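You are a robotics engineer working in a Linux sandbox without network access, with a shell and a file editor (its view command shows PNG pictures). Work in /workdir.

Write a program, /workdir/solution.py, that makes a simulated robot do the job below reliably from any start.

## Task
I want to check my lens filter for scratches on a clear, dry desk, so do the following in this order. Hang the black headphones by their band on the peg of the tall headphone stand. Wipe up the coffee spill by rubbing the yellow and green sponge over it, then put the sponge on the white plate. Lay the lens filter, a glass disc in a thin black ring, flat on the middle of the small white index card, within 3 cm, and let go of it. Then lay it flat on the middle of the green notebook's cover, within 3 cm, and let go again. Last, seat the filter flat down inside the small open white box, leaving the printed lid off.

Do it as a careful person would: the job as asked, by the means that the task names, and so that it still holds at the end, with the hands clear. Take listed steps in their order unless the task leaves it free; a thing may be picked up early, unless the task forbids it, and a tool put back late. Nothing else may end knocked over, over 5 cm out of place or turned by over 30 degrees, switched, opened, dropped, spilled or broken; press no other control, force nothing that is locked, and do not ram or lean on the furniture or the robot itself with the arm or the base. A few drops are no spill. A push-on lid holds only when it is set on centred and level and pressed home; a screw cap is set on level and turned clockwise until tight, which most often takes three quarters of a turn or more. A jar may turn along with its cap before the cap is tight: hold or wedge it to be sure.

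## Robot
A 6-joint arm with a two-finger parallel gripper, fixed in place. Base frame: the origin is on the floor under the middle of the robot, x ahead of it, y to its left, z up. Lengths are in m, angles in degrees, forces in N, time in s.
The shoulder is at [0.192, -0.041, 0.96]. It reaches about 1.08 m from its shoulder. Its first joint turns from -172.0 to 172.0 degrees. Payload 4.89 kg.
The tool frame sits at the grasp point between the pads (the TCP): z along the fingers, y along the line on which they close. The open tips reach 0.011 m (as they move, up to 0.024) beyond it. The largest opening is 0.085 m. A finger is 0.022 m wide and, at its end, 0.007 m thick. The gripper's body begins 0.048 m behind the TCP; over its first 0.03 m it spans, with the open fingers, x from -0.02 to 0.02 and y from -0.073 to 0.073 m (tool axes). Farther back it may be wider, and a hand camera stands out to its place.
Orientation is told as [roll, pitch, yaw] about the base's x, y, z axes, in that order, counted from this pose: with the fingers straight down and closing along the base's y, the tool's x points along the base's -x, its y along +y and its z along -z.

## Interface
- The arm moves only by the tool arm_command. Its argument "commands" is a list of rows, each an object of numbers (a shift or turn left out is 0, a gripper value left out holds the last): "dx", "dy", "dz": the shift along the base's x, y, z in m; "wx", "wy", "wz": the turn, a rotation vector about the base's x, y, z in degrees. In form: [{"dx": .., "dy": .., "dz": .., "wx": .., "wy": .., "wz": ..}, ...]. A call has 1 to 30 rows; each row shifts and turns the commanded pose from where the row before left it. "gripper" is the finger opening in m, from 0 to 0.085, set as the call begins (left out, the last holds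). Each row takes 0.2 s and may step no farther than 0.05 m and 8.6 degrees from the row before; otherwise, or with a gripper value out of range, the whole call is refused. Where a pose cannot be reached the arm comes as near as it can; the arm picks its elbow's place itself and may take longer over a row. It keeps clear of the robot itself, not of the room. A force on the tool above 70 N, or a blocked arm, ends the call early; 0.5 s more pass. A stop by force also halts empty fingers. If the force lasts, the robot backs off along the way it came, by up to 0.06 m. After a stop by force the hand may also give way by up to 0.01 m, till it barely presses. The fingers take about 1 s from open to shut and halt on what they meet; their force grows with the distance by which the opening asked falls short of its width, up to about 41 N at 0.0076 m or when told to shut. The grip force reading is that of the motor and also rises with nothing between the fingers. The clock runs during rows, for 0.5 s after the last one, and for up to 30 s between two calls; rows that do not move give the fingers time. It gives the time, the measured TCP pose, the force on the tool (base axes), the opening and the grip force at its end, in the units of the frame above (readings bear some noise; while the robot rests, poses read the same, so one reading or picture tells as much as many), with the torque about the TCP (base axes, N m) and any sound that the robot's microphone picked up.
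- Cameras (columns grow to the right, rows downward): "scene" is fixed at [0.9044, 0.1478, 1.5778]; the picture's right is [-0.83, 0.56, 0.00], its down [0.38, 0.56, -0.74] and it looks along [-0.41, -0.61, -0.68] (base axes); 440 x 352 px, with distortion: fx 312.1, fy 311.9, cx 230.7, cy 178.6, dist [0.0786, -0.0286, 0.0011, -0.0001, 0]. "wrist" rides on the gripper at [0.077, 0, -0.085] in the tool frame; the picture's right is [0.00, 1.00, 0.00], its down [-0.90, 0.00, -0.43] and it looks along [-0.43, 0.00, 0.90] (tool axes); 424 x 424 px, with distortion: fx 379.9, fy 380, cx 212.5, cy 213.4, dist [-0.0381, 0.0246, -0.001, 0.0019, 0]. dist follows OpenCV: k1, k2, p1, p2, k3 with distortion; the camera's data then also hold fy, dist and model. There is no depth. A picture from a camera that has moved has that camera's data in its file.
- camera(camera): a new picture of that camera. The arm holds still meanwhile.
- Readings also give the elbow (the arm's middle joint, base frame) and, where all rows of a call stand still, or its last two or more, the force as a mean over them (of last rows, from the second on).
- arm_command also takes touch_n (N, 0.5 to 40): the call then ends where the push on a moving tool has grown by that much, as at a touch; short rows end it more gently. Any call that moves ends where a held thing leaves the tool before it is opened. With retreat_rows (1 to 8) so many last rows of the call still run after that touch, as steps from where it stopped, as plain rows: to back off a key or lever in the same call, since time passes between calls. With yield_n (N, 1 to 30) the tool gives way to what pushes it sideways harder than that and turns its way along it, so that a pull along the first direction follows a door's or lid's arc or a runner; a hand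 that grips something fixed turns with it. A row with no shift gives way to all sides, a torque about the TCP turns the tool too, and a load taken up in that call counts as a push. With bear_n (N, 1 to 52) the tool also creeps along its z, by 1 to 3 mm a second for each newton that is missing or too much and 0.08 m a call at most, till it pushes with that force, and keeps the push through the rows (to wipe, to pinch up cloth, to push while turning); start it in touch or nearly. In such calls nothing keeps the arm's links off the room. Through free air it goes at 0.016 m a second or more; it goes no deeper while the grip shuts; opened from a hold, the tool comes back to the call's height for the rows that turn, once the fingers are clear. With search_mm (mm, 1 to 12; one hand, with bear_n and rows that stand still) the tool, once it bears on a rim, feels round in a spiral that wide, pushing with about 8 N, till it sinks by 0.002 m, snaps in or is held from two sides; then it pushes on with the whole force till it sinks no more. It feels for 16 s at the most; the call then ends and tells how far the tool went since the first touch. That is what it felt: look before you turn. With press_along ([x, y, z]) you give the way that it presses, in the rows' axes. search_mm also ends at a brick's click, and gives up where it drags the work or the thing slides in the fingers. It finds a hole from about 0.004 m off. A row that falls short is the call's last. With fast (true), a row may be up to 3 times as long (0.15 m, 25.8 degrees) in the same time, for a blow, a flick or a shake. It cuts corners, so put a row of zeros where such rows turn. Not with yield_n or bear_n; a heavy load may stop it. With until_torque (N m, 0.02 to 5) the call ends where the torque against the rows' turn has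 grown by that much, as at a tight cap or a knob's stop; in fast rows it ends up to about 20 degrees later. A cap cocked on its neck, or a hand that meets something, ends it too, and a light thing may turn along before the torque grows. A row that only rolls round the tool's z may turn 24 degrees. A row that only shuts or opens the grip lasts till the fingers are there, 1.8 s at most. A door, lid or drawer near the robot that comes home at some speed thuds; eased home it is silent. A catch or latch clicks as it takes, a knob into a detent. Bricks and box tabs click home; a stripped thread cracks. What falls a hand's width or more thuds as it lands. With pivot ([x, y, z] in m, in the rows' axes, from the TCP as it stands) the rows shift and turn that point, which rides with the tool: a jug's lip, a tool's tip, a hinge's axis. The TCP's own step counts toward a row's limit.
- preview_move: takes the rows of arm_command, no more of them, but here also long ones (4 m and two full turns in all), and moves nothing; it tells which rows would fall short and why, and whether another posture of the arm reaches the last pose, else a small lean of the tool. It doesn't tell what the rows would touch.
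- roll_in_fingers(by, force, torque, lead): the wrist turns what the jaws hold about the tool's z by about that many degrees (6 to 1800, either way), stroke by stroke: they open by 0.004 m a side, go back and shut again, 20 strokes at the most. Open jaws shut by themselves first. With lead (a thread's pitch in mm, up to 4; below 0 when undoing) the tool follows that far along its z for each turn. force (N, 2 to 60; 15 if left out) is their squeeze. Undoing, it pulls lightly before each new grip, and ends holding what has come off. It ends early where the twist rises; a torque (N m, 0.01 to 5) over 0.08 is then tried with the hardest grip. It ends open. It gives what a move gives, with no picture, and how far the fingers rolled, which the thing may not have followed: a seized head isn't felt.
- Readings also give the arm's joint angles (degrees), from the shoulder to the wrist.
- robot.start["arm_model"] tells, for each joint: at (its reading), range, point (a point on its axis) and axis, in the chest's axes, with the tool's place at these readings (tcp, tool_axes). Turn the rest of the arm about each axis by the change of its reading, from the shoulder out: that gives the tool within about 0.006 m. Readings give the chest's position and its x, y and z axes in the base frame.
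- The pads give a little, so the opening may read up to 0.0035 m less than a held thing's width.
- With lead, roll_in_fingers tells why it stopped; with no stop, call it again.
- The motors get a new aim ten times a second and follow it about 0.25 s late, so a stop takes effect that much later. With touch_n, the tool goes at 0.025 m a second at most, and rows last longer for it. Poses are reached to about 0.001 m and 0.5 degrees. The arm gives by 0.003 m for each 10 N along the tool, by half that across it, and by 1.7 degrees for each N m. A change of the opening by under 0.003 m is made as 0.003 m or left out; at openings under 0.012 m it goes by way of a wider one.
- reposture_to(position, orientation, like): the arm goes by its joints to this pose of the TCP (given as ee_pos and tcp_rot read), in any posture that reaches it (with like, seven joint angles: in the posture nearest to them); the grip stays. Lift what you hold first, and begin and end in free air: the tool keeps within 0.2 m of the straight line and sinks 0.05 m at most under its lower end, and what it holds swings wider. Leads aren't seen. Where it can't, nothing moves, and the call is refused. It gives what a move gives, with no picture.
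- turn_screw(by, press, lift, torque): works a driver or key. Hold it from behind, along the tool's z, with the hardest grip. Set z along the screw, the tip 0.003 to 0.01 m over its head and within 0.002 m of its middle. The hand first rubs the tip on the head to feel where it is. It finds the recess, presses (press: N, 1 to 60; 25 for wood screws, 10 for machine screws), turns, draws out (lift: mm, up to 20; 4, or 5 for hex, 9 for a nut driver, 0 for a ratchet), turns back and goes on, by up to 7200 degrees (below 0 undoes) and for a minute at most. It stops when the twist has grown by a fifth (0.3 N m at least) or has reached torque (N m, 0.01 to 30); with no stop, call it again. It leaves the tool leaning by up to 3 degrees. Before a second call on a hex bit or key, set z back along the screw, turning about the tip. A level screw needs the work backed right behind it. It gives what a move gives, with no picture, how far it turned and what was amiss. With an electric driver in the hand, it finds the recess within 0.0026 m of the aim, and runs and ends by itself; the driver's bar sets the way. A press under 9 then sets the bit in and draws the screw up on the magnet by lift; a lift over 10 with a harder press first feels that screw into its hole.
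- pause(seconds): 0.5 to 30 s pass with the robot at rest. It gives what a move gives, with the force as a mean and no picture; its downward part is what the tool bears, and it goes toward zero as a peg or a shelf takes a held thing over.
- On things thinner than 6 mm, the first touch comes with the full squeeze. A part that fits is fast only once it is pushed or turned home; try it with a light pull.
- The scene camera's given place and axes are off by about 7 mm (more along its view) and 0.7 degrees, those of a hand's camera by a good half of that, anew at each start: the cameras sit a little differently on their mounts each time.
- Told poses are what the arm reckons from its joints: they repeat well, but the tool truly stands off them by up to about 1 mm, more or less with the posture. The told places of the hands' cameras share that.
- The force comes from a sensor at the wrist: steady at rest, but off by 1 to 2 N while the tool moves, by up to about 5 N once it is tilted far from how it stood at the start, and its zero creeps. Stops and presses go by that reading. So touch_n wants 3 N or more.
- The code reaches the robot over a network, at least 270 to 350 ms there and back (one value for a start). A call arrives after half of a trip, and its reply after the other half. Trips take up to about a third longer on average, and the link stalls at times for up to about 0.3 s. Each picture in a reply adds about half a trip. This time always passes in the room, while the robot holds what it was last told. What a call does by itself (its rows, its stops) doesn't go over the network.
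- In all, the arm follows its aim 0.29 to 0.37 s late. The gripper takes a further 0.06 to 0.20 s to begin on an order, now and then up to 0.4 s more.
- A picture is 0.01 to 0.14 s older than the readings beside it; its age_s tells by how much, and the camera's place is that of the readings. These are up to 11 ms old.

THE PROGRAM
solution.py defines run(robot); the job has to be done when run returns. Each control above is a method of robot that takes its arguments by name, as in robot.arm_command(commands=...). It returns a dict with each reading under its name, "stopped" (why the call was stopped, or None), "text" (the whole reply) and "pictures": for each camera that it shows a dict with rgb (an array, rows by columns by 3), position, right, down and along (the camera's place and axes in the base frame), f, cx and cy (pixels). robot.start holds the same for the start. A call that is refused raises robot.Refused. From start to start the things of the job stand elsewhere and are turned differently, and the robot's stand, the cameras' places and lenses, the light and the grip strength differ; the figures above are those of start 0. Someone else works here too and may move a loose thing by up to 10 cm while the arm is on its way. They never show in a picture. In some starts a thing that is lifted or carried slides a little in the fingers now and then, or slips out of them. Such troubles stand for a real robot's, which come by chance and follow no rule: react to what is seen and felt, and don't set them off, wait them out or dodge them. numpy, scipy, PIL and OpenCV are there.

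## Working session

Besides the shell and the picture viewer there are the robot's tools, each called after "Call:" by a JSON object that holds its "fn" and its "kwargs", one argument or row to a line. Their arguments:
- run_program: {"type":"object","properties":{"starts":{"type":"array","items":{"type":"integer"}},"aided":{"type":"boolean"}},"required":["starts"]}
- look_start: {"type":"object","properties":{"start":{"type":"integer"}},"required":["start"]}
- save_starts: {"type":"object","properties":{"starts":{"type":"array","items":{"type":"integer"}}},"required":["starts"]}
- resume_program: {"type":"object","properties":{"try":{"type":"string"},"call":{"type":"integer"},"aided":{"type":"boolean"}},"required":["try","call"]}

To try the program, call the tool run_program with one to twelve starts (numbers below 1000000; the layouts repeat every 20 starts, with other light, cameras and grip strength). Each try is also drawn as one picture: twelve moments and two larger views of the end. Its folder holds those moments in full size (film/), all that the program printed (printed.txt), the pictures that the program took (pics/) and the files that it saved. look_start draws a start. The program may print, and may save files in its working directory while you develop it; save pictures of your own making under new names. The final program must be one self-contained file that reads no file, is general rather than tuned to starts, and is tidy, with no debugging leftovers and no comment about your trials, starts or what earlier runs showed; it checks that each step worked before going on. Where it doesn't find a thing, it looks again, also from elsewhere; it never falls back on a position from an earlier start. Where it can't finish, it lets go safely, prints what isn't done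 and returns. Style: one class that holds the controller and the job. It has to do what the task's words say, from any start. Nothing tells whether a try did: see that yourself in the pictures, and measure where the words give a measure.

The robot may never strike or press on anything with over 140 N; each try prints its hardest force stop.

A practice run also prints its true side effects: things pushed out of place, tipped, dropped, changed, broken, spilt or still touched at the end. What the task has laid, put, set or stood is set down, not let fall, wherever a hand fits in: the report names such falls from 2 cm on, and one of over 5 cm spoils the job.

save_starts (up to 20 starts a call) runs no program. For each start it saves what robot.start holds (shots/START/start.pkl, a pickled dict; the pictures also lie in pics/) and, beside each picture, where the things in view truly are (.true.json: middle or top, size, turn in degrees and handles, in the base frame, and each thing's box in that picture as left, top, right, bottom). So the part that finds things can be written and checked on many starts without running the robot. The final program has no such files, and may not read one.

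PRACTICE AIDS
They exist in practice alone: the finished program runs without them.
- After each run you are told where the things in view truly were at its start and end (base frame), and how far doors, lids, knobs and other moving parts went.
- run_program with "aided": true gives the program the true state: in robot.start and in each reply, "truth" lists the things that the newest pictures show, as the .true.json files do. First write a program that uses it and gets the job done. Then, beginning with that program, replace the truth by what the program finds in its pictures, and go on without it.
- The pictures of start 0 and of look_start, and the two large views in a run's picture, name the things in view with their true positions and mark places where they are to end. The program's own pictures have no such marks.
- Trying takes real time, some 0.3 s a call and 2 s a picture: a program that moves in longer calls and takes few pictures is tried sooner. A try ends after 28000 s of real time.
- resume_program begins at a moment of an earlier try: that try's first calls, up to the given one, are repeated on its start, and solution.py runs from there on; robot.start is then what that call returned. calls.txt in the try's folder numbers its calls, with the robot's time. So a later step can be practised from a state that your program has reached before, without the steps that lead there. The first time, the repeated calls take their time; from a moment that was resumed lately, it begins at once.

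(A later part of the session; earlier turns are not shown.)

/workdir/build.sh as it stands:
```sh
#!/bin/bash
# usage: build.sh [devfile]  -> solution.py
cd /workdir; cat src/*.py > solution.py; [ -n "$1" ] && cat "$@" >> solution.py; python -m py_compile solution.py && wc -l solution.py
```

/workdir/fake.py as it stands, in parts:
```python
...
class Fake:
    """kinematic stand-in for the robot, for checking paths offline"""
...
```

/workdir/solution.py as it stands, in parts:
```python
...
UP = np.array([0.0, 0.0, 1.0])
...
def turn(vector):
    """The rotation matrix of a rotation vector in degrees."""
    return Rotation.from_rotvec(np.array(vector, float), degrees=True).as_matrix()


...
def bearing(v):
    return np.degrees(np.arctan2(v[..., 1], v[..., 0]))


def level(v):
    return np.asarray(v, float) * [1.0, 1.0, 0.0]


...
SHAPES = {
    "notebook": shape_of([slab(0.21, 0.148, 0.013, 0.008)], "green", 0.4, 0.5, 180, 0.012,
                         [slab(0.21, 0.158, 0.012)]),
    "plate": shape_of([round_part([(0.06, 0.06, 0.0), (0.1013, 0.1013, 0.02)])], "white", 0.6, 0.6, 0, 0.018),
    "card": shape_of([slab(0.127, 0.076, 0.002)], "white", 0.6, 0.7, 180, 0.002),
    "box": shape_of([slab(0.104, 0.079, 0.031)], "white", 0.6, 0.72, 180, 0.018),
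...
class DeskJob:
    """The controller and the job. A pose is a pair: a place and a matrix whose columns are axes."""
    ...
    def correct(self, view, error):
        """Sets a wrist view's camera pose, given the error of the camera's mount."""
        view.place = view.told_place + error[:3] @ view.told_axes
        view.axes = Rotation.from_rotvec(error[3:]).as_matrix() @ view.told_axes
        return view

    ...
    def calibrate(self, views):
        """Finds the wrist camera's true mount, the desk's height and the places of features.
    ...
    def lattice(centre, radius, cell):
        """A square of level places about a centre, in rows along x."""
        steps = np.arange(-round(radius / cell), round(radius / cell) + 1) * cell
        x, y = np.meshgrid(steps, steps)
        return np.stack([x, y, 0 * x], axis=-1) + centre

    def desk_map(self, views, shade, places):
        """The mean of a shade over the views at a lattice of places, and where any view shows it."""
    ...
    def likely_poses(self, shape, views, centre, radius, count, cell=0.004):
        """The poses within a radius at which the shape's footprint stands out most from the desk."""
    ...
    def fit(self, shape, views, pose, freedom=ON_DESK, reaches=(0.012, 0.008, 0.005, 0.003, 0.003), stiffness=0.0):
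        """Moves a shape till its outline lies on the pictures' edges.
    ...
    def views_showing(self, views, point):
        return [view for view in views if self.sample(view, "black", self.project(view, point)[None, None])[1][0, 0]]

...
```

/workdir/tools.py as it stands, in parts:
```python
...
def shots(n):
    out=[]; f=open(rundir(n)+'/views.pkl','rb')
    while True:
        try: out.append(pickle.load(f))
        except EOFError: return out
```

Call:
{"fn": "run_program", "kwargs": {
  "starts": [313,314,315,316,317,318,319,320,321,329,331,332],
  "aided": true
}}

```text
start 313: the program ran to its end; ended at 442 s after 183 calls; force stops 0; side effects: none; picture: runs/031_start313/film.png
truly, at the start (base frame, m): headphones middle [0.184, -0.859, 0.802], turned -135.0 degrees; headphone stand top [0.669, -0.542, 1.036], turned -135.0 degrees; sponge middle [0.782, -0.08, 0.776]; side plate middle [0.829, -0.407, 0.77], turned 47.0 degrees; lens filter middle [0.151, -0.583, 0.763], turned 114.0 degrees; index card middle [0.287, -0.659, 0.761], turned -45.0 degrees; notebook middle [0.436, -0.453, 0.766], turned -131.0 degrees; lens box top [0.254, -0.498, 0.764], turned -81.0 degrees
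truly, at the end (base frame, m): headphones middle [0.657, -0.529, 0.939], turned -138.0 degrees; headphone stand top [0.669, -0.542, 1.036], turned -135.0 degrees; sponge middle [0.83, -0.402, 0.782]; side plate middle [0.829, -0.407, 0.77], turned 47.0 degrees; lens filter middle [0.255, -0.498, 0.767], turned 162.0 degrees; index card middle [0.289, -0.658, 0.761], turned -42.0 degrees; notebook middle [0.436, -0.453, 0.766], turned -131.0 degrees; lens box top [0.254, -0.498, 0.764], turned -81.0 degrees; filter box middle [0.254, -0.498, 0.775], turned -81.0 degrees; headphone lead middle [0.352, -0.778, 0.8]; escape key middle [0.034, -0.763, 0.795], slid to -0.0 (shut 0.0, open 0.004); backtick key middle [0.014, -0.751, 0.792], slid to -0.0 (shut 0.0, open 0.004); tab key middle [-0.005, -0.744, 0.79], slid to -0.0 (shut 0.0, open 0.004); one key middle [0.003, -0.767, 0.792], slid to -0.0 (shut 0.0, open 0.004); function one key middle [0.021, -0.783, 0.795], slid to -0.0 (shut 0.0, open 0.004); function two key middle [0.01, -0.799, 0.795], slid to -0.0 (shut 0.0, open 0.004)
truly, parts that move: function two key slides from 0 (shut) to 4 (open) mm: -0 at the start, -0 to -0 on the way, -0 at the end; function one key slides from 0 (shut) to 4 (open) mm: -0 at the start, -0 to -0 on the way, -0 at the end; escape key slides from 0 (shut) to 4 (open) mm: -0 at the start, -0 to -0 on the way, -0 at the end; one key slides from 0 (shut) to 4 (open) mm: -0 at the start, -0 to -0 on the way, -0 at the end; backtick key slides from 0 (shut) to 4 (open) mm: -0 at the start, -0 to -0 on the way, -0 at the end; function four key slides from 0 (shut) to 4 (open) mm: -0 at the start, -0 to -0 on the way, -0 at the end; function five key slides from 0 (shut) to 4 (open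) mm: -0 at the start, -0 to -0 on the way, -0 at the end; function three key slides from 0 (shut) to 4 (open) mm: -0 at the start, -0 to -0 on the way, -0 at the end
All steps are done.

start 314: the program ran to its end; ended at 626 s after 296 calls; force stops 0; side effects: none; picture: runs/031_start314/film.png
truly, at the start (base frame, m): headphones middle [0.078, -0.895, 0.802], turned -135.0 degrees; headphone stand top [0.563, -0.577, 1.036], turned -135.0 degrees; sponge middle [0.601, -0.148, 0.776]; side plate middle [0.7, -0.389, 0.77], turned -135.0 degrees; lens filter middle [0.021, -0.643, 0.763], turned -135.0 degrees; index card middle [0.283, -0.665, 0.761], turned -135.0 degrees; notebook middle [0.318, -0.46, 0.766], turned -135.0 degrees; lens box top [0.134, -0.559, 0.764], turned -135.0 degrees; filter box middle [0.134, -0.559, 0.775], turned -135.0 degrees
truly, at the end (base frame, m): headphones middle [0.543, -0.556, 0.94], turned -141.0 degrees; headphone stand top [0.563, -0.577, 1.036], turned -135.0 degrees; sponge middle [0.702, -0.395, 0.782]; side plate middle [0.7, -0.389, 0.77], turned -135.0 degrees; lens filter middle [0.153, -0.552, 0.767], turned 10.0 degrees; index card middle [0.284, -0.666, 0.762], turned -137.0 degrees; notebook middle [0.318, -0.46, 0.766], turned -135.0 degrees; lens box top [0.135, -0.563, 0.764], turned -132.0 degrees; filter box middle [0.135, -0.563, 0.775], turned -132.0 degrees; headphone lead middle [0.221, -0.804, 0.79]; headphone stand middle [0.566, -0.58, 0.901], turned -135.0 degrees; tab key middle [-0.111, -0.78, 0.79], slid to -0.0 (shut 0.0, open 0.004); caps lock key middle [-0.128, -0.771, 0.788], slid to -0.0 (shut 0.0, open 0.004); shift key middle [-0.146, -0.765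, 0.787], slid to -0.0 (shut 0.0, open 0.004); card and stick reader middle [0.491, -0.839, 0.773], turned -135.0 degrees
truly, parts that move: microphone turns from -90 (shut) to 90 (open) degrees: -0 at the start, -0 to -0 on the way, -0 at the end; curved monitor turns from -8 (shut) to 14 (open) degrees: -0 at the start, -0 to -0 on the way, -0 at the end; tab key slides from 0 (shut) to 4 (open) mm: -0 at the start, -0 to -0 on the way, -0 at the end; monitor swivel turns from -15 (shut) to 15 (open) degrees: 0 at the start, 0 to 0 on the way, 0 at the end; caps lock key slides from 0 (shut) to 4 (open) mm: -0 at the start, -0 to -0 on the way, -0 at the end; shift key slides from 0 (shut) to 4 (open) mm: -0 at the start, -0 to -0 on the way, -0 at the end; space key slides from 0 (shut) to 4 (open) mm: -0 at the start, -0 to -0 on the way, -0 at the end; escape key slides from 0 (shut) to 4 (open) mm: -0 at the start, -0 to -0 on the way, -0 at the end
All steps are done.

start 315: the program ran to its end; ended at 441 s after 177 calls; force stops 0; side effects: none; picture: runs/031_start315/film.png
truly, at the start (base frame, m): headphones middle [0.638, -0.578, 0.802], turned -90.0 degrees; headphone stand top [0.756, -0.01, 1.036], turned -90.0 degrees; sponge middle [0.439, 0.451, 0.776]; side plate middle [0.682, 0.192, 0.77], turned -96.0 degrees; lens filter middle [0.365, -0.529, 0.763], turned 92.0 degrees; index card middle [0.601, -0.304, 0.761], turned 79.0 degrees; notebook middle [0.572, -0.074, 0.766], turned 172.0 degrees; lens box top [0.476, -0.272, 0.764], turned 177.0 degrees
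truly, at the end (base frame, m): headphones middle [0.735, -0.01, 0.94], turned -92.0 degrees; headphone stand top [0.756, -0.01, 1.036], turned -90.0 degrees; sponge middle [0.683, 0.193, 0.782]; side plate middle [0.682, 0.192, 0.77], turned -96.0 degrees; lens filter middle [0.477, -0.272, 0.767], turned 103.0 degrees; index card middle [0.601, -0.304, 0.761], turned 79.0 degrees; notebook middle [0.572, -0.074, 0.766], turned 172.0 degrees; lens box top [0.476, -0.272, 0.764], turned 177.0 degrees; filter box middle [0.476, -0.272, 0.775], turned 177.0 degrees; headphone lead middle [0.696, -0.399, 0.801]; escape key middle [0.464, -0.616, 0.795], slid to -0.0 (shut 0.0, open 0.004); backtick key middle [0.44, -0.621, 0.792], slid to -0.0 (shut 0.0, open 0.004); tab key middle [0.423, -0.63, 0.79], slid to -0.0 (shut 0.0, open 0.004); function one key middle [0.468, -0.64, 0.795], slid to -0.0 (shut 0.0, open 0.004); one key middle [0.444, -0.64, 0.792], slid to -0.0 (shut 0.0, open 0.004); caps lock key middle [0.405, -0.636, 0.788], slid to -0.0 (shut 0.0, open 0.004)
truly, parts that move: microphone turns from -90 (shut) to 90 (open) degrees: -0 at the start, -0 to -0 on the way, -0 at the end; function five key slides from 0 (shut) to 4 (open) mm: -0 at the start, -0 to -0 on the way, -0 at the end; function four key slides from 0 (shut) to 4 (open) mm: -0 at the start, -0 to -0 on the way, -0 at the end; function six key slides from 0 (shut) to 4 (open) mm: -0 at the start, -0 to -0 on the way, -0 at the end; function three key slides from 0 (shut) to 4 (open) mm: -0 at the start, -0 to -0 on the way, -0 at the end; function seven key slides from 0 (shut) to 4 (open) mm: -0 at the start, -0 to -0 on the way, -0 at the end; function two key slides from 0 (shut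) to 4 (open) mm: -0 at the start, -0 to -0 on the way, -0 at the end; escape key slides from 0 (shut) to 4 (open) mm: -0 at the start, -0 to -0 on the way, -0 at the end
All steps are done.

start 316: the program ran to its end; ended at 522 s after 222 calls; force stops 0; side effects: none; picture: runs/031_start316/film.png
truly, at the start (base frame, m): headphones middle [0.184, -0.789, 0.802], turned -135.0 degrees; headphone stand top [0.669, -0.471, 1.036], turned -135.0 degrees; sponge middle [0.788, -0.061, 0.776]; side plate middle [0.759, -0.295, 0.77], turned 129.0 degrees; lens filter middle [0.069, -0.594, 0.765], turned 22.0 degrees; index card middle [0.324, -0.543, 0.761], turned -103.0 degrees; notebook middle [0.404, -0.319, 0.766], turned -129.0 degrees; lens box top [0.207, -0.46, 0.764], turned -152.0 degrees; headphone stand middle [0.672, -0.474, 0.901], turned -135.0 degrees
truly, at the end (base frame, m): headphones middle [0.652, -0.454, 0.94], turned -139.0 degrees; headphone stand top [0.669, -0.471, 1.036], turned -135.0 degrees; sponge middle [0.76, -0.296, 0.782]; side plate middle [0.759, -0.295, 0.77], turned 129.0 degrees; lens filter middle [0.207, -0.46, 0.767], turned -25.0 degrees; index card middle [0.324, -0.544, 0.761], turned -103.0 degrees; notebook middle [0.404, -0.319, 0.766], turned -129.0 degrees; lens box top [0.207, -0.46, 0.764], turned -152.0 degrees; filter box middle [0.207, -0.46, 0.775], turned -152.0 degrees; headphone lead middle [0.352, -0.709, 0.79]; shift key middle [-0.04, -0.659, 0.787], slid to -0.0 (shut 0.0, open 0.004); memory stick middle [0.563, -0.638, 0.764], turned -123.0 degrees
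truly, parts that move: microphone turns from -90 (shut) to 90 (open) degrees: -0 at the start, -0 to -0 on the way, -0 at the end; backtick key slides from 0 (shut) to 4 (open) mm: -0 at the start, -0 to -0 on the way, -0 at the end; control key slides from 0 (shut) to 4 (open) mm: -0 at the start, -0 to -0 on the way, -0 at the end; tab key slides from 0 (shut) to 4 (open) mm: -0 at the start, -0 to -0 on the way, -0 at the end; caps lock key slides from 0 (shut) to 4 (open) mm: -0 at the start, -0 to -0 on the way, -0 at the end; curved monitor turns from -8 (shut) to 14 (open) degrees: -0 at the start, -0 to -0 on the way, -0 at the end; shift key slides from 0 (shut) to 4 (open) mm: -0 at the start, -0 to -0 on the way, -0 at the end; space key slides from 0 (shut) to 4 (open) mm: -0 at the start, -0 to -0 on the way, -0 at the end
All steps are done.

start 317: the program ran to its end; ended at 661 s after 314 calls; force stops 0; side effects: none; picture: runs/031_start317/film.png
truly, at the start (base frame, m): headphones middle [0.113, -0.93, 0.802], turned -135.0 degrees; headphone stand top [0.598, -0.612, 1.036], turned -135.0 degrees; sponge middle [0.636, -0.184, 0.776]; side plate middle [0.735, -0.424, 0.77], turned -135.0 degrees; lens filter middle [0.057, -0.679, 0.763], turned -135.0 degrees; index card middle [0.318, -0.7, 0.761], turned -135.0 degrees; notebook middle [0.354, -0.495, 0.766], turned -135.0 degrees; lens box top [0.17, -0.594, 0.764], turned -135.0 degrees; microphone middle [-0.339, -0.797, 1.199], turned to -0.0 degrees (shut -90.0, open 90.0); backtick key middle [-0.057, -0.821, 0.792], slid to -0.0 (shut 0.0, open 0.004); tab key middle [-0.075, -0.815, 0.79], slid to -0.0 (shut 0.0, open 0.004); caps lock key middle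 [-0.093, -0.807, 0.788], slid to -0.0 (shut 0.0, open 0.004); one key middle [-0.067, -0.837, 0.792], slid to -0.0 (shut 0.0, open 0.004); shift key middle [-0.111, -0.8, 0.787], slid to -0.0 (shut 0.0, open 0.004); escape key middle [-0.037, -0.834, 0.795], slid to -0.0 (shut 0.0, open 0.004); q key middle [-0.088, -0.835, 0.79], slid to -0.0 (shut 0.0, open 0.004)
truly, at the end (base frame, m): headphones middle [0.579, -0.592, 0.94], turned -140.0 degrees; headphone stand top [0.598, -0.612, 1.036], turned -135.0 degrees; sponge middle [0.739, -0.427, 0.782]; side plate middle [0.735, -0.424, 0.77], turned -135.0 degrees; lens filter middle [0.181, -0.589, 0.767], turned -161.0 degrees; index card middle [0.318, -0.7, 0.761], turned -135.0 degrees; notebook middle [0.354, -0.495, 0.766], turned -135.0 degrees; lens box top [0.17, -0.595, 0.764], turned -135.0 degrees; filter box middle [0.17, -0.595, 0.775], turned -135.0 degrees; headphone lead middle [0.254, -0.838, 0.791]; shift key middle [-0.111, -0.8, 0.787], slid to -0.0 (shut 0.0, open 0.004)
truly, parts that move: microphone turns from -90 (shut) to 90 (open) degrees: -0 at the start, -0 to -0 on the way, -0 at the end; backtick key slides from 0 (shut) to 4 (open) mm: -0 at the start, -0 to -0 on the way, -0 at the end; tab key slides from 0 (shut) to 4 (open) mm: -0 at the start, -0 to -0 on the way, -0 at the end; caps lock key slides from 0 (shut) to 4 (open) mm: -0 at the start, -0 to -0 on the way, -0 at the end; one key slides from 0 (shut) to 4 (open) mm: -0 at the start, -0 to -0 on the way, -0 at the end; shift key slides from 0 (shut) to 4 (open) mm: -0 at the start, -0 to -0 on the way, -0 at the end; escape key slides from 0 (shut) to 4 (open) mm: -0 at the start, -0 to -0 on the way, -0 at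 the end; q key slides from 0 (shut) to 4 (open) mm: -0 at the start, -0 to -0 on the way, -0 at the end
Not done: seat the filter in the box (the filter would not stay at the middle of the box).

start 318: the program ran to its end; ended at 620 s after 287 calls; force stops 0; side effects: none; picture: runs/031_start318/film.png
truly, at the start (base frame, m): headphones middle [0.184, -1.001, 0.802], turned -135.0 degrees; headphone stand top [0.669, -0.683, 1.036], turned -135.0 degrees; sponge middle [0.714, -0.183, 0.776]; side plate middle [0.784, -0.532, 0.77], turned 134.0 degrees; lens filter middle [0.118, -0.784, 0.765], turned -42.0 degrees; index card middle [0.345, -0.789, 0.761], turned 146.0 degrees; notebook middle [0.444, -0.561, 0.766], turned 78.0 degrees; lens box top [0.272, -0.672, 0.764], turned -111.0 degrees; microphone middle [-0.268, -0.868, 1.199], turned to -0.0 degrees (shut -90.0, open 90.0)
truly, at the end (base frame, m): headphones middle [0.651, -0.666, 0.94], turned -130.0 degrees; headphone stand top [0.669, -0.683, 1.036], turned -135.0 degrees; sponge middle [0.785, -0.531, 0.782]; side plate middle [0.784, -0.532, 0.77], turned 134.0 degrees; lens filter middle [0.279, -0.661, 0.767], turned -85.0 degrees; index card middle [0.345, -0.789, 0.761], turned 146.0 degrees; notebook middle [0.444, -0.561, 0.766], turned 78.0 degrees; lens box top [0.273, -0.672, 0.764], turned -111.0 degrees; filter box middle [0.273, -0.672, 0.775], turned -111.0 degrees; headphone lead middle [0.363, -0.927, 0.793]; memory stick middle [0.563, -0.851, 0.764], turned -123.0 degrees; memory stick middle [0.6, -0.814, 0.764], turned -148.0 degrees; headphone stand middle [0.672, -0.686, 0.901], turned -135.0 degrees
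truly, parts that move: microphone turns from -90 (shut) to 90 (open) degrees: -0 at the start, -0 to -0 on the way, -0 at the end; shift key slides from 0 (shut) to 4 (open) mm: -0 at the start, -0 to -0 on the way, -0 at the end; space key slides from 0 (shut) to 4 (open) mm: -0 at the start, -0 to -0 on the way, -0 at the end; curved monitor turns from -8 (shut) to 14 (open) degrees: -0 at the start, -0 to -0 on the way, -0 at the end; monitor swivel turns from -15 (shut) to 15 (open) degrees: 0 at the start, 0 to 0 on the way, 0 at the end; escape key slides from 0 (shut) to 4 (open) mm: -0 at the start, -0 to -0 on the way, -0 at the end; function one key slides from 0 (shut) to 4 (open) mm: -0 at the start, -0 to -0 on the way, -0 at the end; function two key slides from 0 (shut) to 4 (open) mm: -0 at the start, -0 to -0 on the way, -0 at the end
Not done: seat the filter in the box (the filter would not stay at the middle of the box).

start 319: the program ran to its end; ended at 719 s after 344 calls; force stops 0; side effects: none; picture: runs/031_start319/film.png
truly, at the start (base frame, m): headphones middle [0.219, -0.965, 0.802], turned -135.0 degrees; headphone stand top [0.704, -0.648, 1.036], turned -135.0 degrees; sponge middle [0.647, -0.197, 0.776]; side plate middle [0.813, -0.462, 0.77], turned 136.0 degrees; lens filter middle [0.299, -0.736, 0.763], turned -156.0 degrees; index card middle [0.424, -0.735, 0.761], turned -135.0 degrees; notebook middle [0.413, -0.472, 0.766], turned -48.0 degrees; lens box top [0.315, -0.621, 0.764], turned 133.0 degrees
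truly, at the end (base frame, m): headphones middle [0.686, -0.629, 0.94], turned -127.0 degrees; headphone stand top [0.704, -0.648, 1.036], turned -135.0 degrees; sponge middle [0.813, -0.46, 0.782]; side plate middle [0.813, -0.462, 0.77], turned 136.0 degrees; lens filter middle [0.322, -0.607, 0.782], turned 146.0 degrees; index card middle [0.424, -0.735, 0.761], turned -135.0 degrees; notebook middle [0.413, -0.472, 0.766], turned -48.0 degrees; lens box top [0.315, -0.619, 0.764], turned 133.0 degrees; filter box middle [0.315, -0.619, 0.775], turned 133.0 degrees; headphone lead middle [0.405, -0.9, 0.79]; tab key middle [0.031, -0.85, 0.79], slid to -0.0 (shut 0.0, open 0.004); caps lock key middle [0.013, -0.842, 0.788], slid to -0.0 (shut 0.0, open 0.004); shift key middle [-0.005, -0.836, 0.787], slid to -0.0 (shut 0.0, open 0.004)
truly, parts that move: tab key slides from 0 (shut) to 4 (open) mm: -0 at the start, -0 to -0 on the way, -0 at the end; caps lock key slides from 0 (shut) to 4 (open) mm: -0 at the start, -0 to -0 on the way, -0 at the end; shift key slides from 0 (shut) to 4 (open) mm: -0 at the start, -0 to -0 on the way, -0 at the end; space key slides from 0 (shut) to 4 (open) mm: -0 at the start, -0 to -0 on the way, -0 at the end; curved monitor turns from -8 (shut) to 14 (open) degrees: -0 at the start, -0 to -0 on the way, -0 at the end; escape key slides from 0 (shut) to 4 (open) mm: -0 at the start, -0 to -0 on the way, -0 at the end; function one key slides from 0 (shut) to 4 (open) mm: -0 at the start, -0 to -0 on the way, -0 at the end; function two key slides from 0 (shut) to 4 (open) mm: -0 at the start, -0 to -0 on the way, -0 at the end
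Not done: seat the filter in the box (the filter would not stay at the middle of the box).

start 320: the program ran to its end; ended at 158 s after 57 calls; force stops 0; side effects: sponge was laid on the spill, not wiped over it; picture: runs/031_start320/film.png
truly, at the start (base frame, m): headphones middle [0.219, -0.965, 0.802], turned -135.0 degrees; headphone stand top [0.704, -0.648, 1.036], turned -135.0 degrees; sponge middle [0.743, -0.219, 0.776]; side plate middle [0.842, -0.459, 0.77], turned -135.0 degrees; lens filter middle [0.163, -0.714, 0.763], turned -135.0 degrees; index card middle [0.424, -0.735, 0.761], turned -135.0 degrees; notebook middle [0.46, -0.53, 0.766], turned -135.0 degrees; lens box top [0.276, -0.629, 0.764], turned -135.0 degrees
truly, at the end (base frame, m): headphones middle [0.219, -0.965, 0.802], turned -135.0 degrees; headphone stand top [0.704, -0.648, 1.036], turned -135.0 degrees; sponge middle [0.743, -0.219, 0.776]; side plate middle [0.842, -0.459, 0.77], turned -135.0 degrees; lens filter middle [0.163, -0.714, 0.763], turned -135.0 degrees; index card middle [0.424, -0.735, 0.761], turned -135.0 degrees; notebook middle [0.46, -0.53, 0.766], turned -135.0 degrees; lens box top [0.276, -0.629, 0.764], turned -135.0 degrees; microphone middle [-0.233, -0.832, 1.199], turned to -0.0 degrees (shut -90.0, open 90.0)
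truly, parts that move: microphone turns from -90 (shut) to 90 (open) degrees: -0 at the start, -0 to -0 on the way, -0 at the end
Not done: look over the desk, hang up the headphones, wipe up the spill, put the sponge on the plate, lay the filter on the card, lay the filter on the notebook, seat the filter in the box (not found: box).

start 321: the program ran to its end; ended at 658 s after 292 calls; force stops 0; side effects: none; picture: runs/031_start321/film.png
truly, at the start (base frame, m): headphones middle [0.29, -0.824, 0.802], turned -135.0 degrees; headphone stand top [0.775, -0.506, 1.036], turned -135.0 degrees; sponge middle [0.793, -0.045, 0.776]; side plate middle [0.853, -0.313, 0.77], turned -37.0 degrees; lens filter middle [0.31, -0.599, 0.763], turned -82.0 degrees; index card middle [0.495, -0.594, 0.761], turned -135.0 degrees; notebook middle [0.505, -0.337, 0.766], turned -62.0 degrees; lens box top [0.414, -0.523, 0.764], turned 132.0 degrees; microphone middle [-0.162, -0.691, 1.199], turned to -0.0 degrees (shut -90.0, open 90.0); control key middle [0.055, -0.676, 0.785], slid to -0.0 (shut 0.0, open 0.004); caps lock key middle [0.084, -0.701, 0.788], slid to -0.0 (shut 0.0, open 0.004); backtick key middle [0.12, -0.715, 0.792], slid to -0.0 (shut 0.0, open 0.004); tab key middle [0.101, -0.709, 0.79], slid to -0.0 (shut 0.0, open 0.004); shift key middle [0.066, -0.694, 0.787], slid to -0.0 (shut 0.0, open 0.004); escape key middle [0.14, -0.728, 0.795], slid to -0.0 (shut 0.0, open 0.004); one key middle [0.109, -0.731, 0.792], slid to -0.0 (shut 0.0, open 0.004)
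truly, at the end (base frame, m): headphones middle [0.757, -0.486, 0.94], turned -140.0 degrees; headphone stand top [0.775, -0.506, 1.036], turned -135.0 degrees; sponge middle [0.853, -0.313, 0.782]; side plate middle [0.853, -0.313, 0.77], turned -37.0 degrees; lens filter middle [0.419, -0.508, 0.781], turned -48.0 degrees; index card middle [0.494, -0.596, 0.761], turned -134.0 degrees; notebook middle [0.505, -0.337, 0.766], turned -62.0 degrees; lens box top [0.424, -0.529, 0.764], turned 133.0 degrees; filter box middle [0.424, -0.529, 0.775], turned 133.0 degrees; headphone lead middle [0.45, -0.686, 0.794]; escape key middle [0.14, -0.728, 0.795], slid to -0.0 (shut 0.0, open 0.004); backtick key middle [0.12, -0.715, 0.792], slid to -0.0 (shut 0.0, open 0.004); function one key middle [0.127, -0.748, 0.795], slid to -0.0 (shut 0.0, open 0.004); tab key middle [0.101, -0.709, 0.79], slid to -0.0 (shut 0.0, open 0.004); caps lock key middle [0.084, -0.701, 0.788], slid to -0.0 (shut 0.0, open 0.004); memory stick middle [0.669, -0.674, 0.764], turned -123.0 degrees
truly, parts that move: microphone turns from -90 (shut) to 90 (open) degrees: -0 at the start, -0 to -0 on the way, -0 at the end; control key slides from 0 (shut) to 4 (open) mm: -0 at the start, -0 to -0 on the way, -0 at the end; caps lock key slides from 0 (shut) to 4 (open) mm: -0 at the start, -0 to -0 on the way, -0 at the end; backtick key slides from 0 (shut) to 4 (open) mm: -0 at the start, -0 to -0 on the way, -0 at the end; tab key slides from 0 (shut) to 4 (open) mm: -0 at the start, -0 to -0 on the way, -0 at the end; shift key slides from 0 (shut) to 4 (open) mm: -0 at the start, -0 to -0 on the way, -0 at the end; escape key slides from 0 (shut) to 4 (open) mm: -0 at the start, -0 to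 -0 on the way, -0 at the end; one key slides from 0 (shut) to 4 (open) mm: -0 at the start, -0 to -0 on the way, -0 at the end
Not done: seat the filter in the box (the filter would not stay at the middle of the box).

start 329: the program ran to its end; ended at 446 s after 198 calls; force stops 0; side effects: none; picture: runs/031_start329/film.png
truly, at the start (base frame, m): headphones middle [0.286, -0.779, 0.803], turned 131.0 degrees; headphone stand top [0.669, -0.542, 1.036], turned -135.0 degrees; sponge middle [0.651, -0.097, 0.776]; side plate middle [0.77, -0.341, 0.77], turned 133.0 degrees; lens filter middle [0.138, -0.581, 0.763], turned -63.0 degrees; index card middle [0.389, -0.629, 0.761], turned -135.0 degrees; notebook middle [0.506, -0.399, 0.766], turned 59.0 degrees; lens box top [0.209, -0.496, 0.764], turned 148.0 degrees; filter box middle [0.209, -0.496, 0.775], turned 148.0 degrees
truly, at the end (base frame, m): headphones middle [0.648, -0.521, 0.94], turned -138.0 degrees; headphone stand top [0.669, -0.542, 1.036], turned -135.0 degrees; sponge middle [0.771, -0.341, 0.782]; side plate middle [0.77, -0.341, 0.77], turned 133.0 degrees; lens filter middle [0.21, -0.497, 0.767], turned -82.0 degrees; index card middle [0.389, -0.629, 0.761], turned -135.0 degrees; notebook middle [0.506, -0.399, 0.766], turned 59.0 degrees; lens box top [0.208, -0.497, 0.764], turned 147.0 degrees; filter box middle [0.208, -0.497, 0.775], turned 147.0 degrees
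truly, parts that move: microphone turns from -90 (shut) to 90 (open) degrees: -0 at the start, -0 to -0 on the way, -0 at the end; caps lock key slides from 0 (shut) to 4 (open) mm: -0 at the start, -0 to -0 on the way, -0 at the end; shift key slides from 0 (shut) to 4 (open) mm: -0 at the start, -0 to -0 on the way, -0 at the end; curved monitor turns from -8 (shut) to 14 (open) degrees: -0 at the start, -0 to -0 on the way, -0 at the end; space key slides from 0 (shut) to 4 (open) mm: -0 at the start, -0 to -0 on the way, -0 at the end; control key slides from 0 (shut) to 4 (open) mm: -0 at the start, -0 to -0 on the way, -0 at the end
All steps are done.

start 331: the program ran to its end; ended at 537 s after 227 calls; force stops 0; side effects: none; picture: runs/031_start331/film.png
truly, at the start (base frame, m): headphones middle [0.149, -0.824, 0.802], turned -135.0 degrees; headphone stand top [0.634, -0.506, 1.036], turned -135.0 degrees; sponge middle [0.657, -0.008, 0.776]; side plate middle [0.738, -0.336, 0.77], turned 133.0 degrees; lens filter middle [0.04, -0.615, 0.763], turned 54.0 degrees; index card middle [0.354, -0.594, 0.761], turned -135.0 degrees; notebook middle [0.457, -0.399, 0.766], turned 110.0 degrees; lens box top [0.233, -0.549, 0.764], turned 89.0 degrees
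truly, at the end (base frame, m): headphones middle [0.612, -0.485, 0.94], turned -136.0 degrees; headphone stand top [0.634, -0.506, 1.036], turned -135.0 degrees; sponge middle [0.738, -0.338, 0.782]; side plate middle [0.738, -0.336, 0.77], turned 133.0 degrees; lens filter middle [0.233, -0.549, 0.767], turned 159.0 degrees; index card middle [0.354, -0.594, 0.761], turned -135.0 degrees; notebook middle [0.457, -0.399, 0.766], turned 110.0 degrees; lens box top [0.233, -0.549, 0.764], turned 89.0 degrees; filter box middle [0.233, -0.549, 0.775], turned 89.0 degrees; headphone lead middle [0.303, -0.785, 0.79]; memory stick middle [0.528, -0.674, 0.764], turned -123.0 degrees; memory stick middle [0.565, -0.637, 0.764], turned -148.0 degrees; escape key middle [-0.002, -0.728, 0.795], slid to -0.0 (shut 0.0, open 0.004); backtick key middle [-0.022, -0.715, 0.792], slid to -0.0 (shut 0.0, open 0.004); headphone stand middle [0.636, -0.509, 0.901], turned -135.0 degrees; function one key middle [-0.015, -0.748, 0.795], slid to -0.0 (shut 0.0, open 0.004)
truly, parts that move: function three key slides from 0 (shut) to 4 (open) mm: -0 at the start, -0 to -0 on the way, -0 at the end; function two key slides from 0 (shut) to 4 (open) mm: -0 at the start, -0 to -0 on the way, -0 at the end; function one key slides from 0 (shut) to 4 (open) mm: -0 at the start, -0 to -0 on the way, -0 at the end; escape key slides from 0 (shut) to 4 (open) mm: -0 at the start, -0 to -0 on the way, -0 at the end; two key slides from 0 (shut) to 4 (open) mm: -0 at the start, -0 to -0 on the way, -0 at the end; one key slides from 0 (shut) to 4 (open) mm: -0 at the start, -0 to -0 on the way, -0 at the end; function five key slides from 0 (shut) to 4 (open) mm: -0 at the start, -0 to -0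 on the way, -0 at the end; function four key slides from 0 (shut) to 4 (open) mm: -0 at the start, -0 to -0 on the way, -0 at the end
All steps are done.

start 332: the program ran to its end; ended at 550 s after 234 calls; force stops 0; side effects: none; picture: runs/031_start332/film.png
truly, at the start (base frame, m): headphones middle [0.149, -0.965, 0.802], turned -135.0 degrees; headphone stand top [0.634, -0.648, 1.036], turned -135.0 degrees; sponge middle [0.606, -0.186, 0.776]; side plate middle [0.754, -0.465, 0.77], turned -44.0 degrees; lens filter middle [0.062, -0.751, 0.763], turned 117.0 degrees; index card middle [0.335, -0.7, 0.761], turned -120.0 degrees; notebook middle [0.393, -0.481, 0.766], turned 47.0 degrees; lens box top [0.233, -0.572, 0.764], turned 110.0 degrees; filter box middle [0.233, -0.572, 0.775], turned 110.0 degrees
truly, at the end (base frame, m): headphones middle [0.618, -0.632, 0.94], turned -139.0 degrees; headphone stand top [0.634, -0.648, 1.036], turned -135.0 degrees; sponge middle [0.755, -0.467, 0.782]; side plate middle [0.754, -0.465, 0.77], turned -44.0 degrees; lens filter middle [0.234, -0.571, 0.767], turned 73.0 degrees; index card middle [0.338, -0.7, 0.761], turned -117.0 degrees; notebook middle [0.393, -0.481, 0.766], turned 47.0 degrees; lens box top [0.233, -0.572, 0.764], turned 110.0 degrees; filter box middle [0.233, -0.572, 0.775], turned 110.0 degrees; headphone lead middle [0.3, -0.916, 0.789]; headphone stand middle [0.637, -0.65, 0.901], turned -135.0 degrees; memory stick middle [0.528, -0.815, 0.764], turned -123.0 degrees; memory stick middle [0.565, -0.779, 0.764], turned -148.0 degrees; escape key middle [-0.002, -0.87, 0.795], slid to -0.0 (shut 0.0, open 0.004); backtick key middle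 [-0.022, -0.857, 0.792], slid to -0.0 (shut 0.0, open 0.004)
truly, parts that move: escape key slides from 0 (shut) to 4 (open) mm: -0 at the start, -0 to -0 on the way, -0 at the end; curved monitor turns from -8 (shut) to 14 (open) degrees: -0 at the start, -0 to -0 on the way, -0 at the end; tab key slides from 0 (shut) to 4 (open) mm: -0 at the start, -0 to -0 on the way, -0 at the end; caps lock key slides from 0 (shut) to 4 (open) mm: -0 at the start, -0 to -0 on the way, -0 at the end; shift key slides from 0 (shut) to 4 (open) mm: -0 at the start, -0 to -0 on the way, -0 at the end; control key slides from 0 (shut) to 4 (open) mm: -0 at the start, -0 to -0 on the way, -0 at the end; function nine key slides from 0 (shut) to 4 (open) mm: -0 at the start, -0 to -0 on the way, -0 at the end; function one key slides from 0 (shut) to 4 (open) mm: -0 at the start, -0 to -0 on the way, -0 at the end
All steps are done.
```

```bash
cd /workdir && python audit.py 031 2>&1 | cut -c1-150 | grep -v "Traceback\|raise Runt"; grep -E "search|PIC" runs/031_start320/log.txt | grep search
```

```text
313 {'grip band': 1, 'grip sponge': 1, 'wipe': 1, 'left 0': 1, 'grip filter': 4} []
      notice plate None  1  
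      weak still_there 0.0 0.0 shift [0. 0. 0.] turn [0. 0. 0.] plate lay_sponge
      DROP filter 5 of 10 at [ 0.368 -0.472  0.862]
      398.6 travel<lay_filter<move_filter<<lambda> STOP None 
314 {'grip cup': 1, 'grip band': 1, 'grip sponge': 1, 'wipe': 1, 'left 0': 1, 'lead': 1, 'grip filter': 9} []
      weak still_there 0.71 0.12 shift [-1.5  0.2  0. ] turn [ 0.   0.  -1.4] headphones close_on
      DROP filter 3 of 9 at [ 0.294 -0.598  0.832]
      386.5 travel<lay_filter<move_filter<<lambda> STOP None 
      notice filter None  56  
      notice filter 0.0036  0 PROPPED 10 
      notice filter 0.0021  2 PROPPED 10 
      DROP filter 4 of 16 at [ 0.29  -0.475  0.872]
      463.4 travel<lay_filter<move_filter<<lambda> STOP None 
      DROP filter 12 of 14 at [ 0.158 -0.545  0.841]
      500.0 travel<lay_filter<move_filter<<lambda> STOP None 
      notice filter 0.0156  -5 PROPPED 30 
      notice filter 0.0005  -6 PROPPED 30 
      519.5 reach_filter<take_filter<move_filter<<la STOP stopped in row 3: the force on the tool changed by as much as was ask
      notice filter 0.0063  -5 PROPPED 30 
      notice filter 0.0019  -6 PROPPED 30 
      547.1 reach_filter<take_filter<move_filter<<la STOP stopped in row 3: the force on the tool changed by as much as was ask
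      notice filter 0.0107  -6 PROPPED 30 
      notice filter 0.0034  -7 PROPPED 30 
      574.5 reach_filter<take_filter<move_filter<<la STOP stopped in row 3: the force on the tool changed by as much as was ask
      weak still_there 0.57 0.85 shift [-7.2 -2.   0. ] turn [-0.  -0.  -0.2] filter close_on
      notice box 0.0122  45  
      notice filter 0.0203  0  
      weak still_there 0.66 0.53 shift [-1.3 -7.7  0. ] turn [0.  0.  1.7] box lay_filter
      weak centre_hold 0.69 0.71 shift [-1.5 -0.5 -0. ] turn [0. 0. 0.]  lay_filter
      notice box 0.0234  48  
315 {'grip band': 2, 'grip sponge': 1, 'wipe': 1, 'left 0': 1, 'grip filter': 3} []
      DROP headphones 6 of 46 at [ 0.613 -0.65   0.927]
      101.8 face_peg<hang_headphones<work<run STOP None 
      notice headphones 0.1004  -61 PROPPED 8 
      notice headphones 0.002  -61 PROPPED 8 
      weak still_there 0.0 0.0 shift [0. 0. 0.] turn [0. 0. 0.] plate lay_sponge
316 {'grip band': 2, 'grip sponge': 2, 'wipe': 2, 'left 0': 1, 'grip filter': 4} []
      DROP headphones 6 of 55 at [ 0.132 -0.85   0.911]
      99.8 face_peg<hang_headphones<work<run STOP None 
      notice headphones 0.0865  -101 PROPPED 7 
      notice headphones 0.0029  -101 PROPPED 7 
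      weak still_there 0.74 0.19 shift [0.7 2.5 0. ] turn [0.  0.  0.6] headphones close_on
      DROP sponge 9 of 13 at [ 0.649 -0.134  0.843]
      208.0 travel<rub<wipe_spill<work STOP None 
      notice sponge 0.0147  29  
      notice plate None  1  
      weak still_there 0.0 0.0 shift [0. 0. 0.] turn [0. 0. 0.] plate lay_sponge
      DROP filter 4 of 10 at [ 0.356 -0.455  0.833]
      430.8 travel<lay_filter<move_filter<<lambda> STOP None 
317 {'grip cup': 1, 'grip band': 1, 'grip sponge': 4, 'wipe': 1, 'left 0': 1, 'lead': 1, 'grip filter': 4} []
      DROP sponge 8 of 10 at [ 0.605 -0.257  1.065]
      305.1 travel<look_at<coffee_left STOP None 
      notice sponge 0.0643  169  
      DROP filter 5 of 9 at [ 0.337 -0.586  0.836]
      460.2 travel<lay_filter<move_filter<<lambda> STOP None 
      notice filter 0.003  -3 PROPPED 6 
      notice filter 0.0009  -4 PROPPED 6 
      483.6 reach_filter<take_filter<move_filter<<la STOP stopped in row 4: the force on the tool changed by as much as was ask
      DROP filter 21 of 22 at [ 0.181 -0.59   0.836]
      539.8 travel<lay_filter<move_filter<<lambda> STOP None 
      557.8 reach_filter<take_filter<move_filter<<la STOP stopped in row 5: the force on the tool changed by as much as was ask
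      577.3 reach_filter<take_filter<move_filter<<la STOP stopped in row 5: the force on the tool changed by as much as was ask
      596.8 reach_filter<take_filter<move_filter<<la STOP stopped in row 5: the force on the tool changed by as much as was ask
      615.8 reach_filter<take_filter<move_filter<<la STOP stopped in row 5: the force on the tool changed by as much as was ask
      635.3 reach_filter<take_filter<move_filter<<la STOP stopped in row 5: the force on the tool changed by as much as was ask
      654.8 reach_filter<take_filter<move_filter<<la STOP stopped in row 5: the force on the tool changed by as much as was ask
      RuntimeError: the filter would not stay at the middle of the box
318 {'grip cup': 1, 'grip band': 1, 'grip sponge': 1, 'wipe': 1, 'left 0': 1, 'lead': 1, 'grip filter': 4} []
      weak still_there 0.74 0.19 shift [ 1.4 -1.6  0. ] turn [ 0.   0.  -0.9] headphones close_on
      DROP filter 10 of 11 at [ 0.433 -0.579  0.841]
      418.9 travel<lay_filter<move_filter<<lambda> STOP None 
      DROP filter 14 of 15 at [ 0.284 -0.662  0.837]
      494.2 travel<lay_filter<move_filter<<lambda> STOP None 
      512.5 reach_filter<take_filter<move_filter<<la STOP stopped in row 5: the force on the tool changed by as much as was ask
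      533.1 reach_filter<take_filter<move_filter<<la STOP stopped in row 5: the force on the tool changed by as much as was ask
      553.3 reach_filter<take_filter<move_filter<<la STOP stopped in row 5: the force on the tool changed by as much as was ask
      573.0 reach_filter<take_filter<move_filter<<la STOP stopped in row 5: the force on the tool changed by as much as was ask
      593.6 reach_filter<take_filter<move_filter<<la STOP stopped in row 5: the force on the tool changed by as much as was ask
      613.5 reach_filter<take_filter<move_filter<<la STOP stopped in row 5: the force on the tool changed by as much as was ask
      RuntimeError: the filter would not stay at the middle of the box
319 {'grip cup': 1, 'grip band': 2, 'grip sponge': 1, 'wipe': 1, 'left 0': 1, 'lead': 1, 'grip filter': 11} []
      DROP headphones 2 of 48 at [ 0.135 -0.922  0.88 ]
      134.4 face_peg<hang_headphones<work<run STOP None 
      notice headphones 0.0339  -115  
      391.5 travel<lay_filter<move_filter<<lambda> STOP stopped in row 8: the held thing left the tool; the commanded pose is
      notice filter 0.0268  -1  
      DROP filter 9 of 13 at [ 0.418 -0.569  0.852]
      475.1 travel<lay_filter<move_filter<<lambda> STOP None 
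      DROP filter 21 of 24 at [ 0.33  -0.601  0.84 ]
      554.2 travel<lay_filter<move_filter<<lambda> STOP None 
      notice filter 0.0178  -2 PROPPED 32 
      notice filter 0.0016  -1 PROPPED 32 
      574.4 reach_filter<take_filter<move_filter<<la STOP stopped in row 2: the force on the tool changed by as much as was ask
      notice filter 0.0005  -3 PROPPED 32 
      notice filter 0.0011  -2 PROPPED 32 
      602.3 reach_filter<take_filter<move_filter<<la STOP stopped in row 3: the force on the tool changed by as much as was ask
      notice filter 0.0008  -3 PROPPED 32 
      notice filter 0.0014  -3 PROPPED 32 
      628.2 reach_filter<take_filter<move_filter<<la STOP stopped in row 3: the force on the tool changed by as much as was ask
      notice filter 0.0004  -4 PROPPED 32 
      notice filter 0.0013  -5 PROPPED 32 
      656.2 reach_filter<take_filter<move_filter<<la STOP stopped in row 3: the force on the tool changed by as much as was ask
      notice filter 0.0007  -6 PROPPED 32 
      notice filter 0.0012  -7 PROPPED 32 
      682.2 reach_filter<take_filter<move_filter<<la STOP stopped in row 2: the force on the tool changed by as much as was ask
      notice filter 0.0007  -7 PROPPED 32 
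      notice filter 0.001  -8 PROPPED 32 
      708.7 reach_filter<take_filter<move_filter<<la STOP stopped in row 2: the force on the tool changed by as much as was ask
      RuntimeError: the filter would not stay at the middle of the box
320 {} []
      RuntimeError: not found: box
      155.3 travel<clear_off<_co2<work STOP None ["out of reach, approached as far as the arm can: row 2 (row 2: 
      156.6 travel<clear_off<_co2<work STOP None ["out of reach, approached as far as the arm can: row 1 (row 1: 
      157.8 travel<clear_off<_co2<work STOP None ["out of reach, approached as far as the arm can: row 1 (row 1: 
321 {'grip band': 1, 'grip sponge': 1, 'wipe': 1, 'left 0': 1, 'grip filter': 11} []
      DROP headphones 46 of 47 at [ 0.617 -0.461  1.173]
      DROP filter 4 of 13 at [ 0.498 -0.547  0.863]
      345.7 travel<lay_filter<move_filter<<lambda> STOP None 
      notice filter 0.0081  -1  
      DROP filter 5 of 9 at [ 0.506 -0.433  0.837]
      386.3 travel<lay_filter<move_filter<<lambda> STOP None 
      notice filter 0.0129  1 PROPPED 14 
      notice filter 0.0005  1 PROPPED 14 
      DROP filter 16 of 19 at [ 0.431 -0.489  0.841]
      467.4 travel<lay_filter<move_filter<<lambda> STOP None 
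      notice filter 0.0252  0 PROPPED 33 
      notice filter 0.0024  -1 PROPPED 33 
      notice box 0.0087  134  
      notice filter 0.0022  -2 PROPPED 33 
      notice filter 0.001  -3 PROPPED 33 
      notice filter 0.002  -4 PROPPED 33 
      notice filter 0.0015  -4 PROPPED 33 
      notice filter 0.0019  -5 PROPPED 33 
      notice filter 0.0007  -7 PROPPED 33 
      notice filter 0.0024  -7 PROPPED 33 
      notice filter 0.0013  -8 PROPPED 33 
      notice filter 0.0019  -9 PROPPED 33 
      notice filter 0.0007  -11 PROPPED 33 
      RuntimeError: the filter would not stay at the middle of the box
329 {'grip band': 1, 'grip sponge': 1, 'wipe': 1, 'left 0': 1, 'grip filter': 5} []
      366.6 travel<lay_filter<move_filter<<lambda> STOP stopped in row 4: the held thing left the tool; the commanded pose is
      366.6 ['heard: thud']
      notice filter 0.0383  0  
      DROP filter 12 of 15 at [ 0.276 -0.474  0.844]
      403.0 travel<lay_filter<move_filter<<lambda> STOP None 
      notice filter None  6  
      notice filter 0.0175  -6 PROPPED 36 
      notice filter 0.0018  -7 PROPPED 36 
331 {'grip band': 1, 'grip sponge': 1, 'wipe': 2, 'left 0': 1, 'grip filter': 6} []
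      DROP headphones 34 of 52 at [ 0.2   -0.762  1.16 ]
      weak still_there 0.0 0.0 shift [0. 0. 0.] turn [0. 0. 0.] plate lay_sponge
      327.4 travel<lay_filter<move_filter<<lambda> STOP stopped in row 15: the held thing left the tool; the commanded pose i
      notice filter 0.0105  48  
      DROP filter 8 of 9 at [ 0.445 -0.418  0.841]
      409.3 travel<lay_filter<move_filter<<lambda> STOP None 
      DROP filter 9 of 13 at [ 0.315 -0.493  0.849]
      491.1 travel<lay_filter<move_filter<<lambda> STOP None 
332 {'grip cup': 1, 'grip band': 1, 'grip sponge': 2, 'wipe': 1, 'left 0': 1, 'lead': 1, 'grip filter': 5} []
      notice headphones 0.0095  -118  
      DROP headphones 33 of 49 at [ 0.18  -0.818  1.159]
      DROP filter 3 of 10 at [ 0.373 -0.491  0.872]
      475.1 travel<lay_filter<move_filter<<lambda> STOP None 
      DROP filter 5 of 9 at [ 0.313 -0.527  0.859]
      508.9 travel<lay_filter<move_filter<<lambda> STOP None 
      notice filter 0.0154  -4 PROPPED 9 
      notice filter 0.0011  -6 PROPPED 9 
  search notebook (0.7, 1.0, array([ 0.457, -0.533,  0.759]))
  search plate (1.0, 1.0, array([ 0.842, -0.46 ,  0.759]))
  search card (0.99, 1.0, array([ 0.426, -0.737,  0.759]))
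  search box None
  search sponge (0.84, 1.0, array([ 0.745, -0.22 ,  0.759]))
  search stand (0.91, 1.0, array([ 0.708, -0.652,  0.759]))
  search headphones (0.65, 1.0, array([ 0.218, -0.988,  0.759]))
  search filter (0.95, 1.0, array([ 0.163, -0.716,  0.759]))
  search box None
  search box None
```

```bash
cd /workdir && ./build.sh && python t_show.py -p 031_start320:0..11
```

```text
1629 solution.py
```

View /workdir/tmp/a.png

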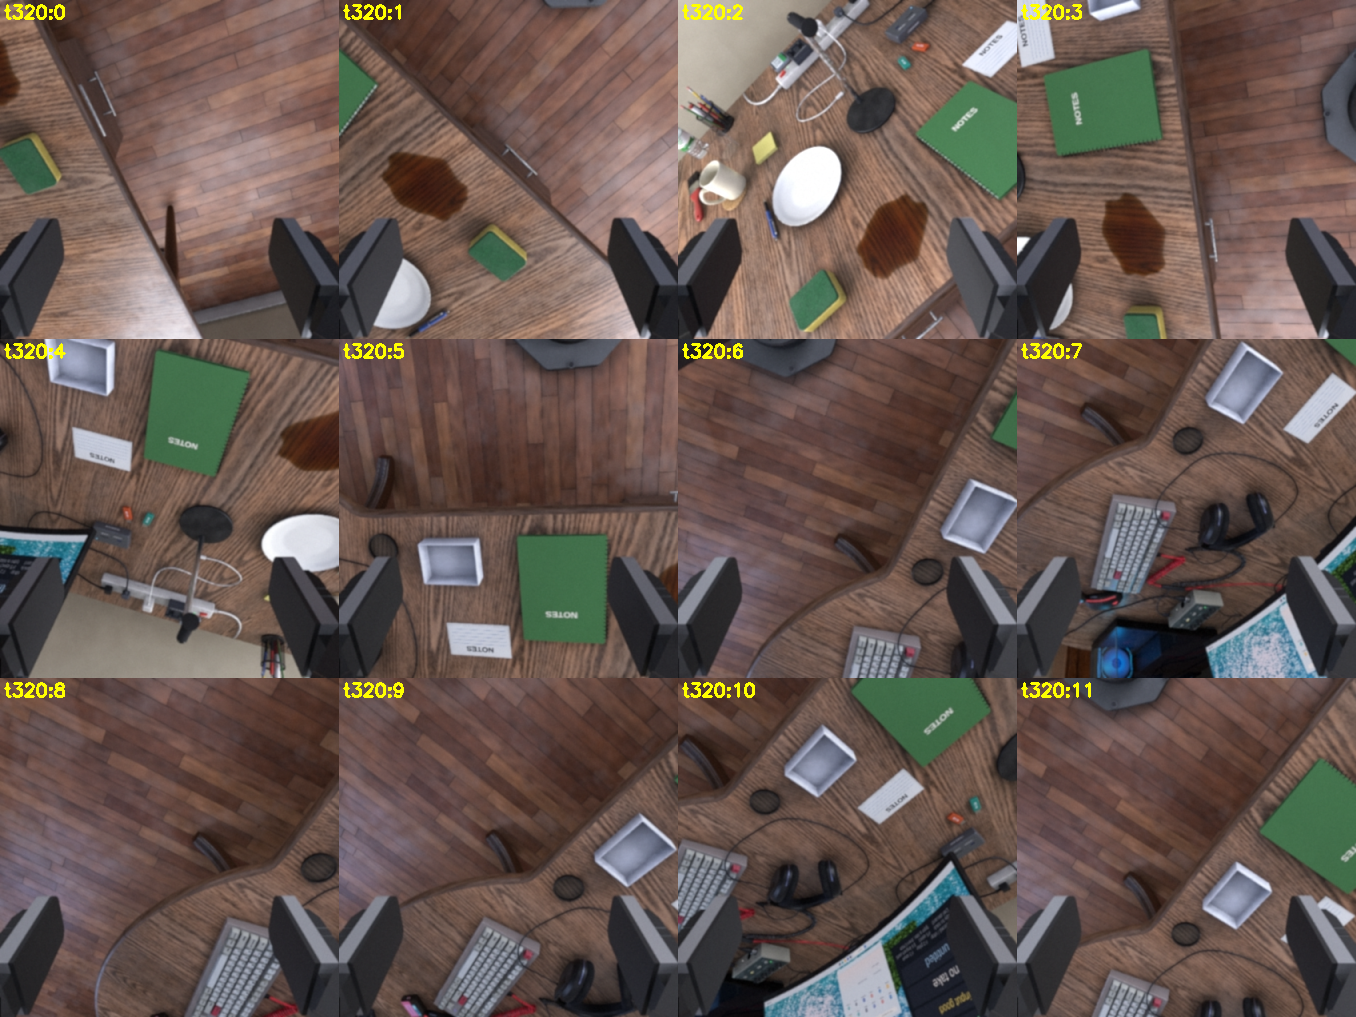

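```bash
cd /workdir && cat > t_320.py <<'EOF'
from t_show import *
from solution import *
dr='/workdir/runs/031_start320'; D=shots(dr); j=S.DeskJob(Fake(320)); V=[j.correct(d['view'],np.zeros(6)) for d in D[:9]]
for v in V: v.maps={}
j.calibrate(V); print(j.desk, j.mount_error)
p=np.array([.276,-.629,j.desk]); sh=SHAPES['box']
C=j.likely_poses(sh,V,level(j.shoulder)+UP*j.desk,1.1,50)
for i,pose in enumerate(C):
    if np.linalg.norm(pose[0]-p)<.08:
        show=j.views_showing(V,pose[0]); f=j.fit(sh,show,pose); print(i,np.round(pose[0]-p,3),bearing(pose[1][:,0]).round(),'->',np.round(f.pose[0]-p,3),bearing(f.pose[1][:,0]).round(),f.support,len(show))
f=j.fit(sh,j.views_showing(V,p),(p,turn(UP*-135))); print(f.support,len(C))
P=j.lattice(p+UP*sh.height,.12,.001); m,s=j.desk_map(V,'white',P)
cv2.imwrite('tmp/a.png',cv2.resize(cv2.normalize(m,None,0,255,cv2.NORM_MINMAX),None,fx=3,fy=3)); print(m.min(),m.max())
EOF
python t_320.py
```

```text
0.7590578986631686 [ 0.00239556  0.00334155 -0.00379633 -0.01182505  0.00292682 -0.00284754]
1 [-0.012 -0.015  0.   ] 132.0 -> [-0.002 -0.019  0.   ] 135.0 0.20071927 4
3 [0.02  0.009 0.   ] 132.0 -> [ 0.018 -0.001  0.   ] 135.0 0.43787134 4
28 [-0.04   0.017  0.   ] 132.0 -> [-0.035  0.014  0.   ] 135.0 0.26081294 3
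39 [-0.008  0.041  0.   ] 132.0 -> [-0.016  0.034  0.   ] 135.0 0.31271306 4
40 [ 0.024 -0.035  0.   ] 36.0 -> [ 0.021 -0.024  0.   ] 42.0 0.24992405 4
0.9830601 50
3.3296678 5.6567054[ WARN:0@6.433] global loadsave.cpp:1063 imwrite_ Unsupported depth image for selected encoder is fallbacked to CV_8U.
```

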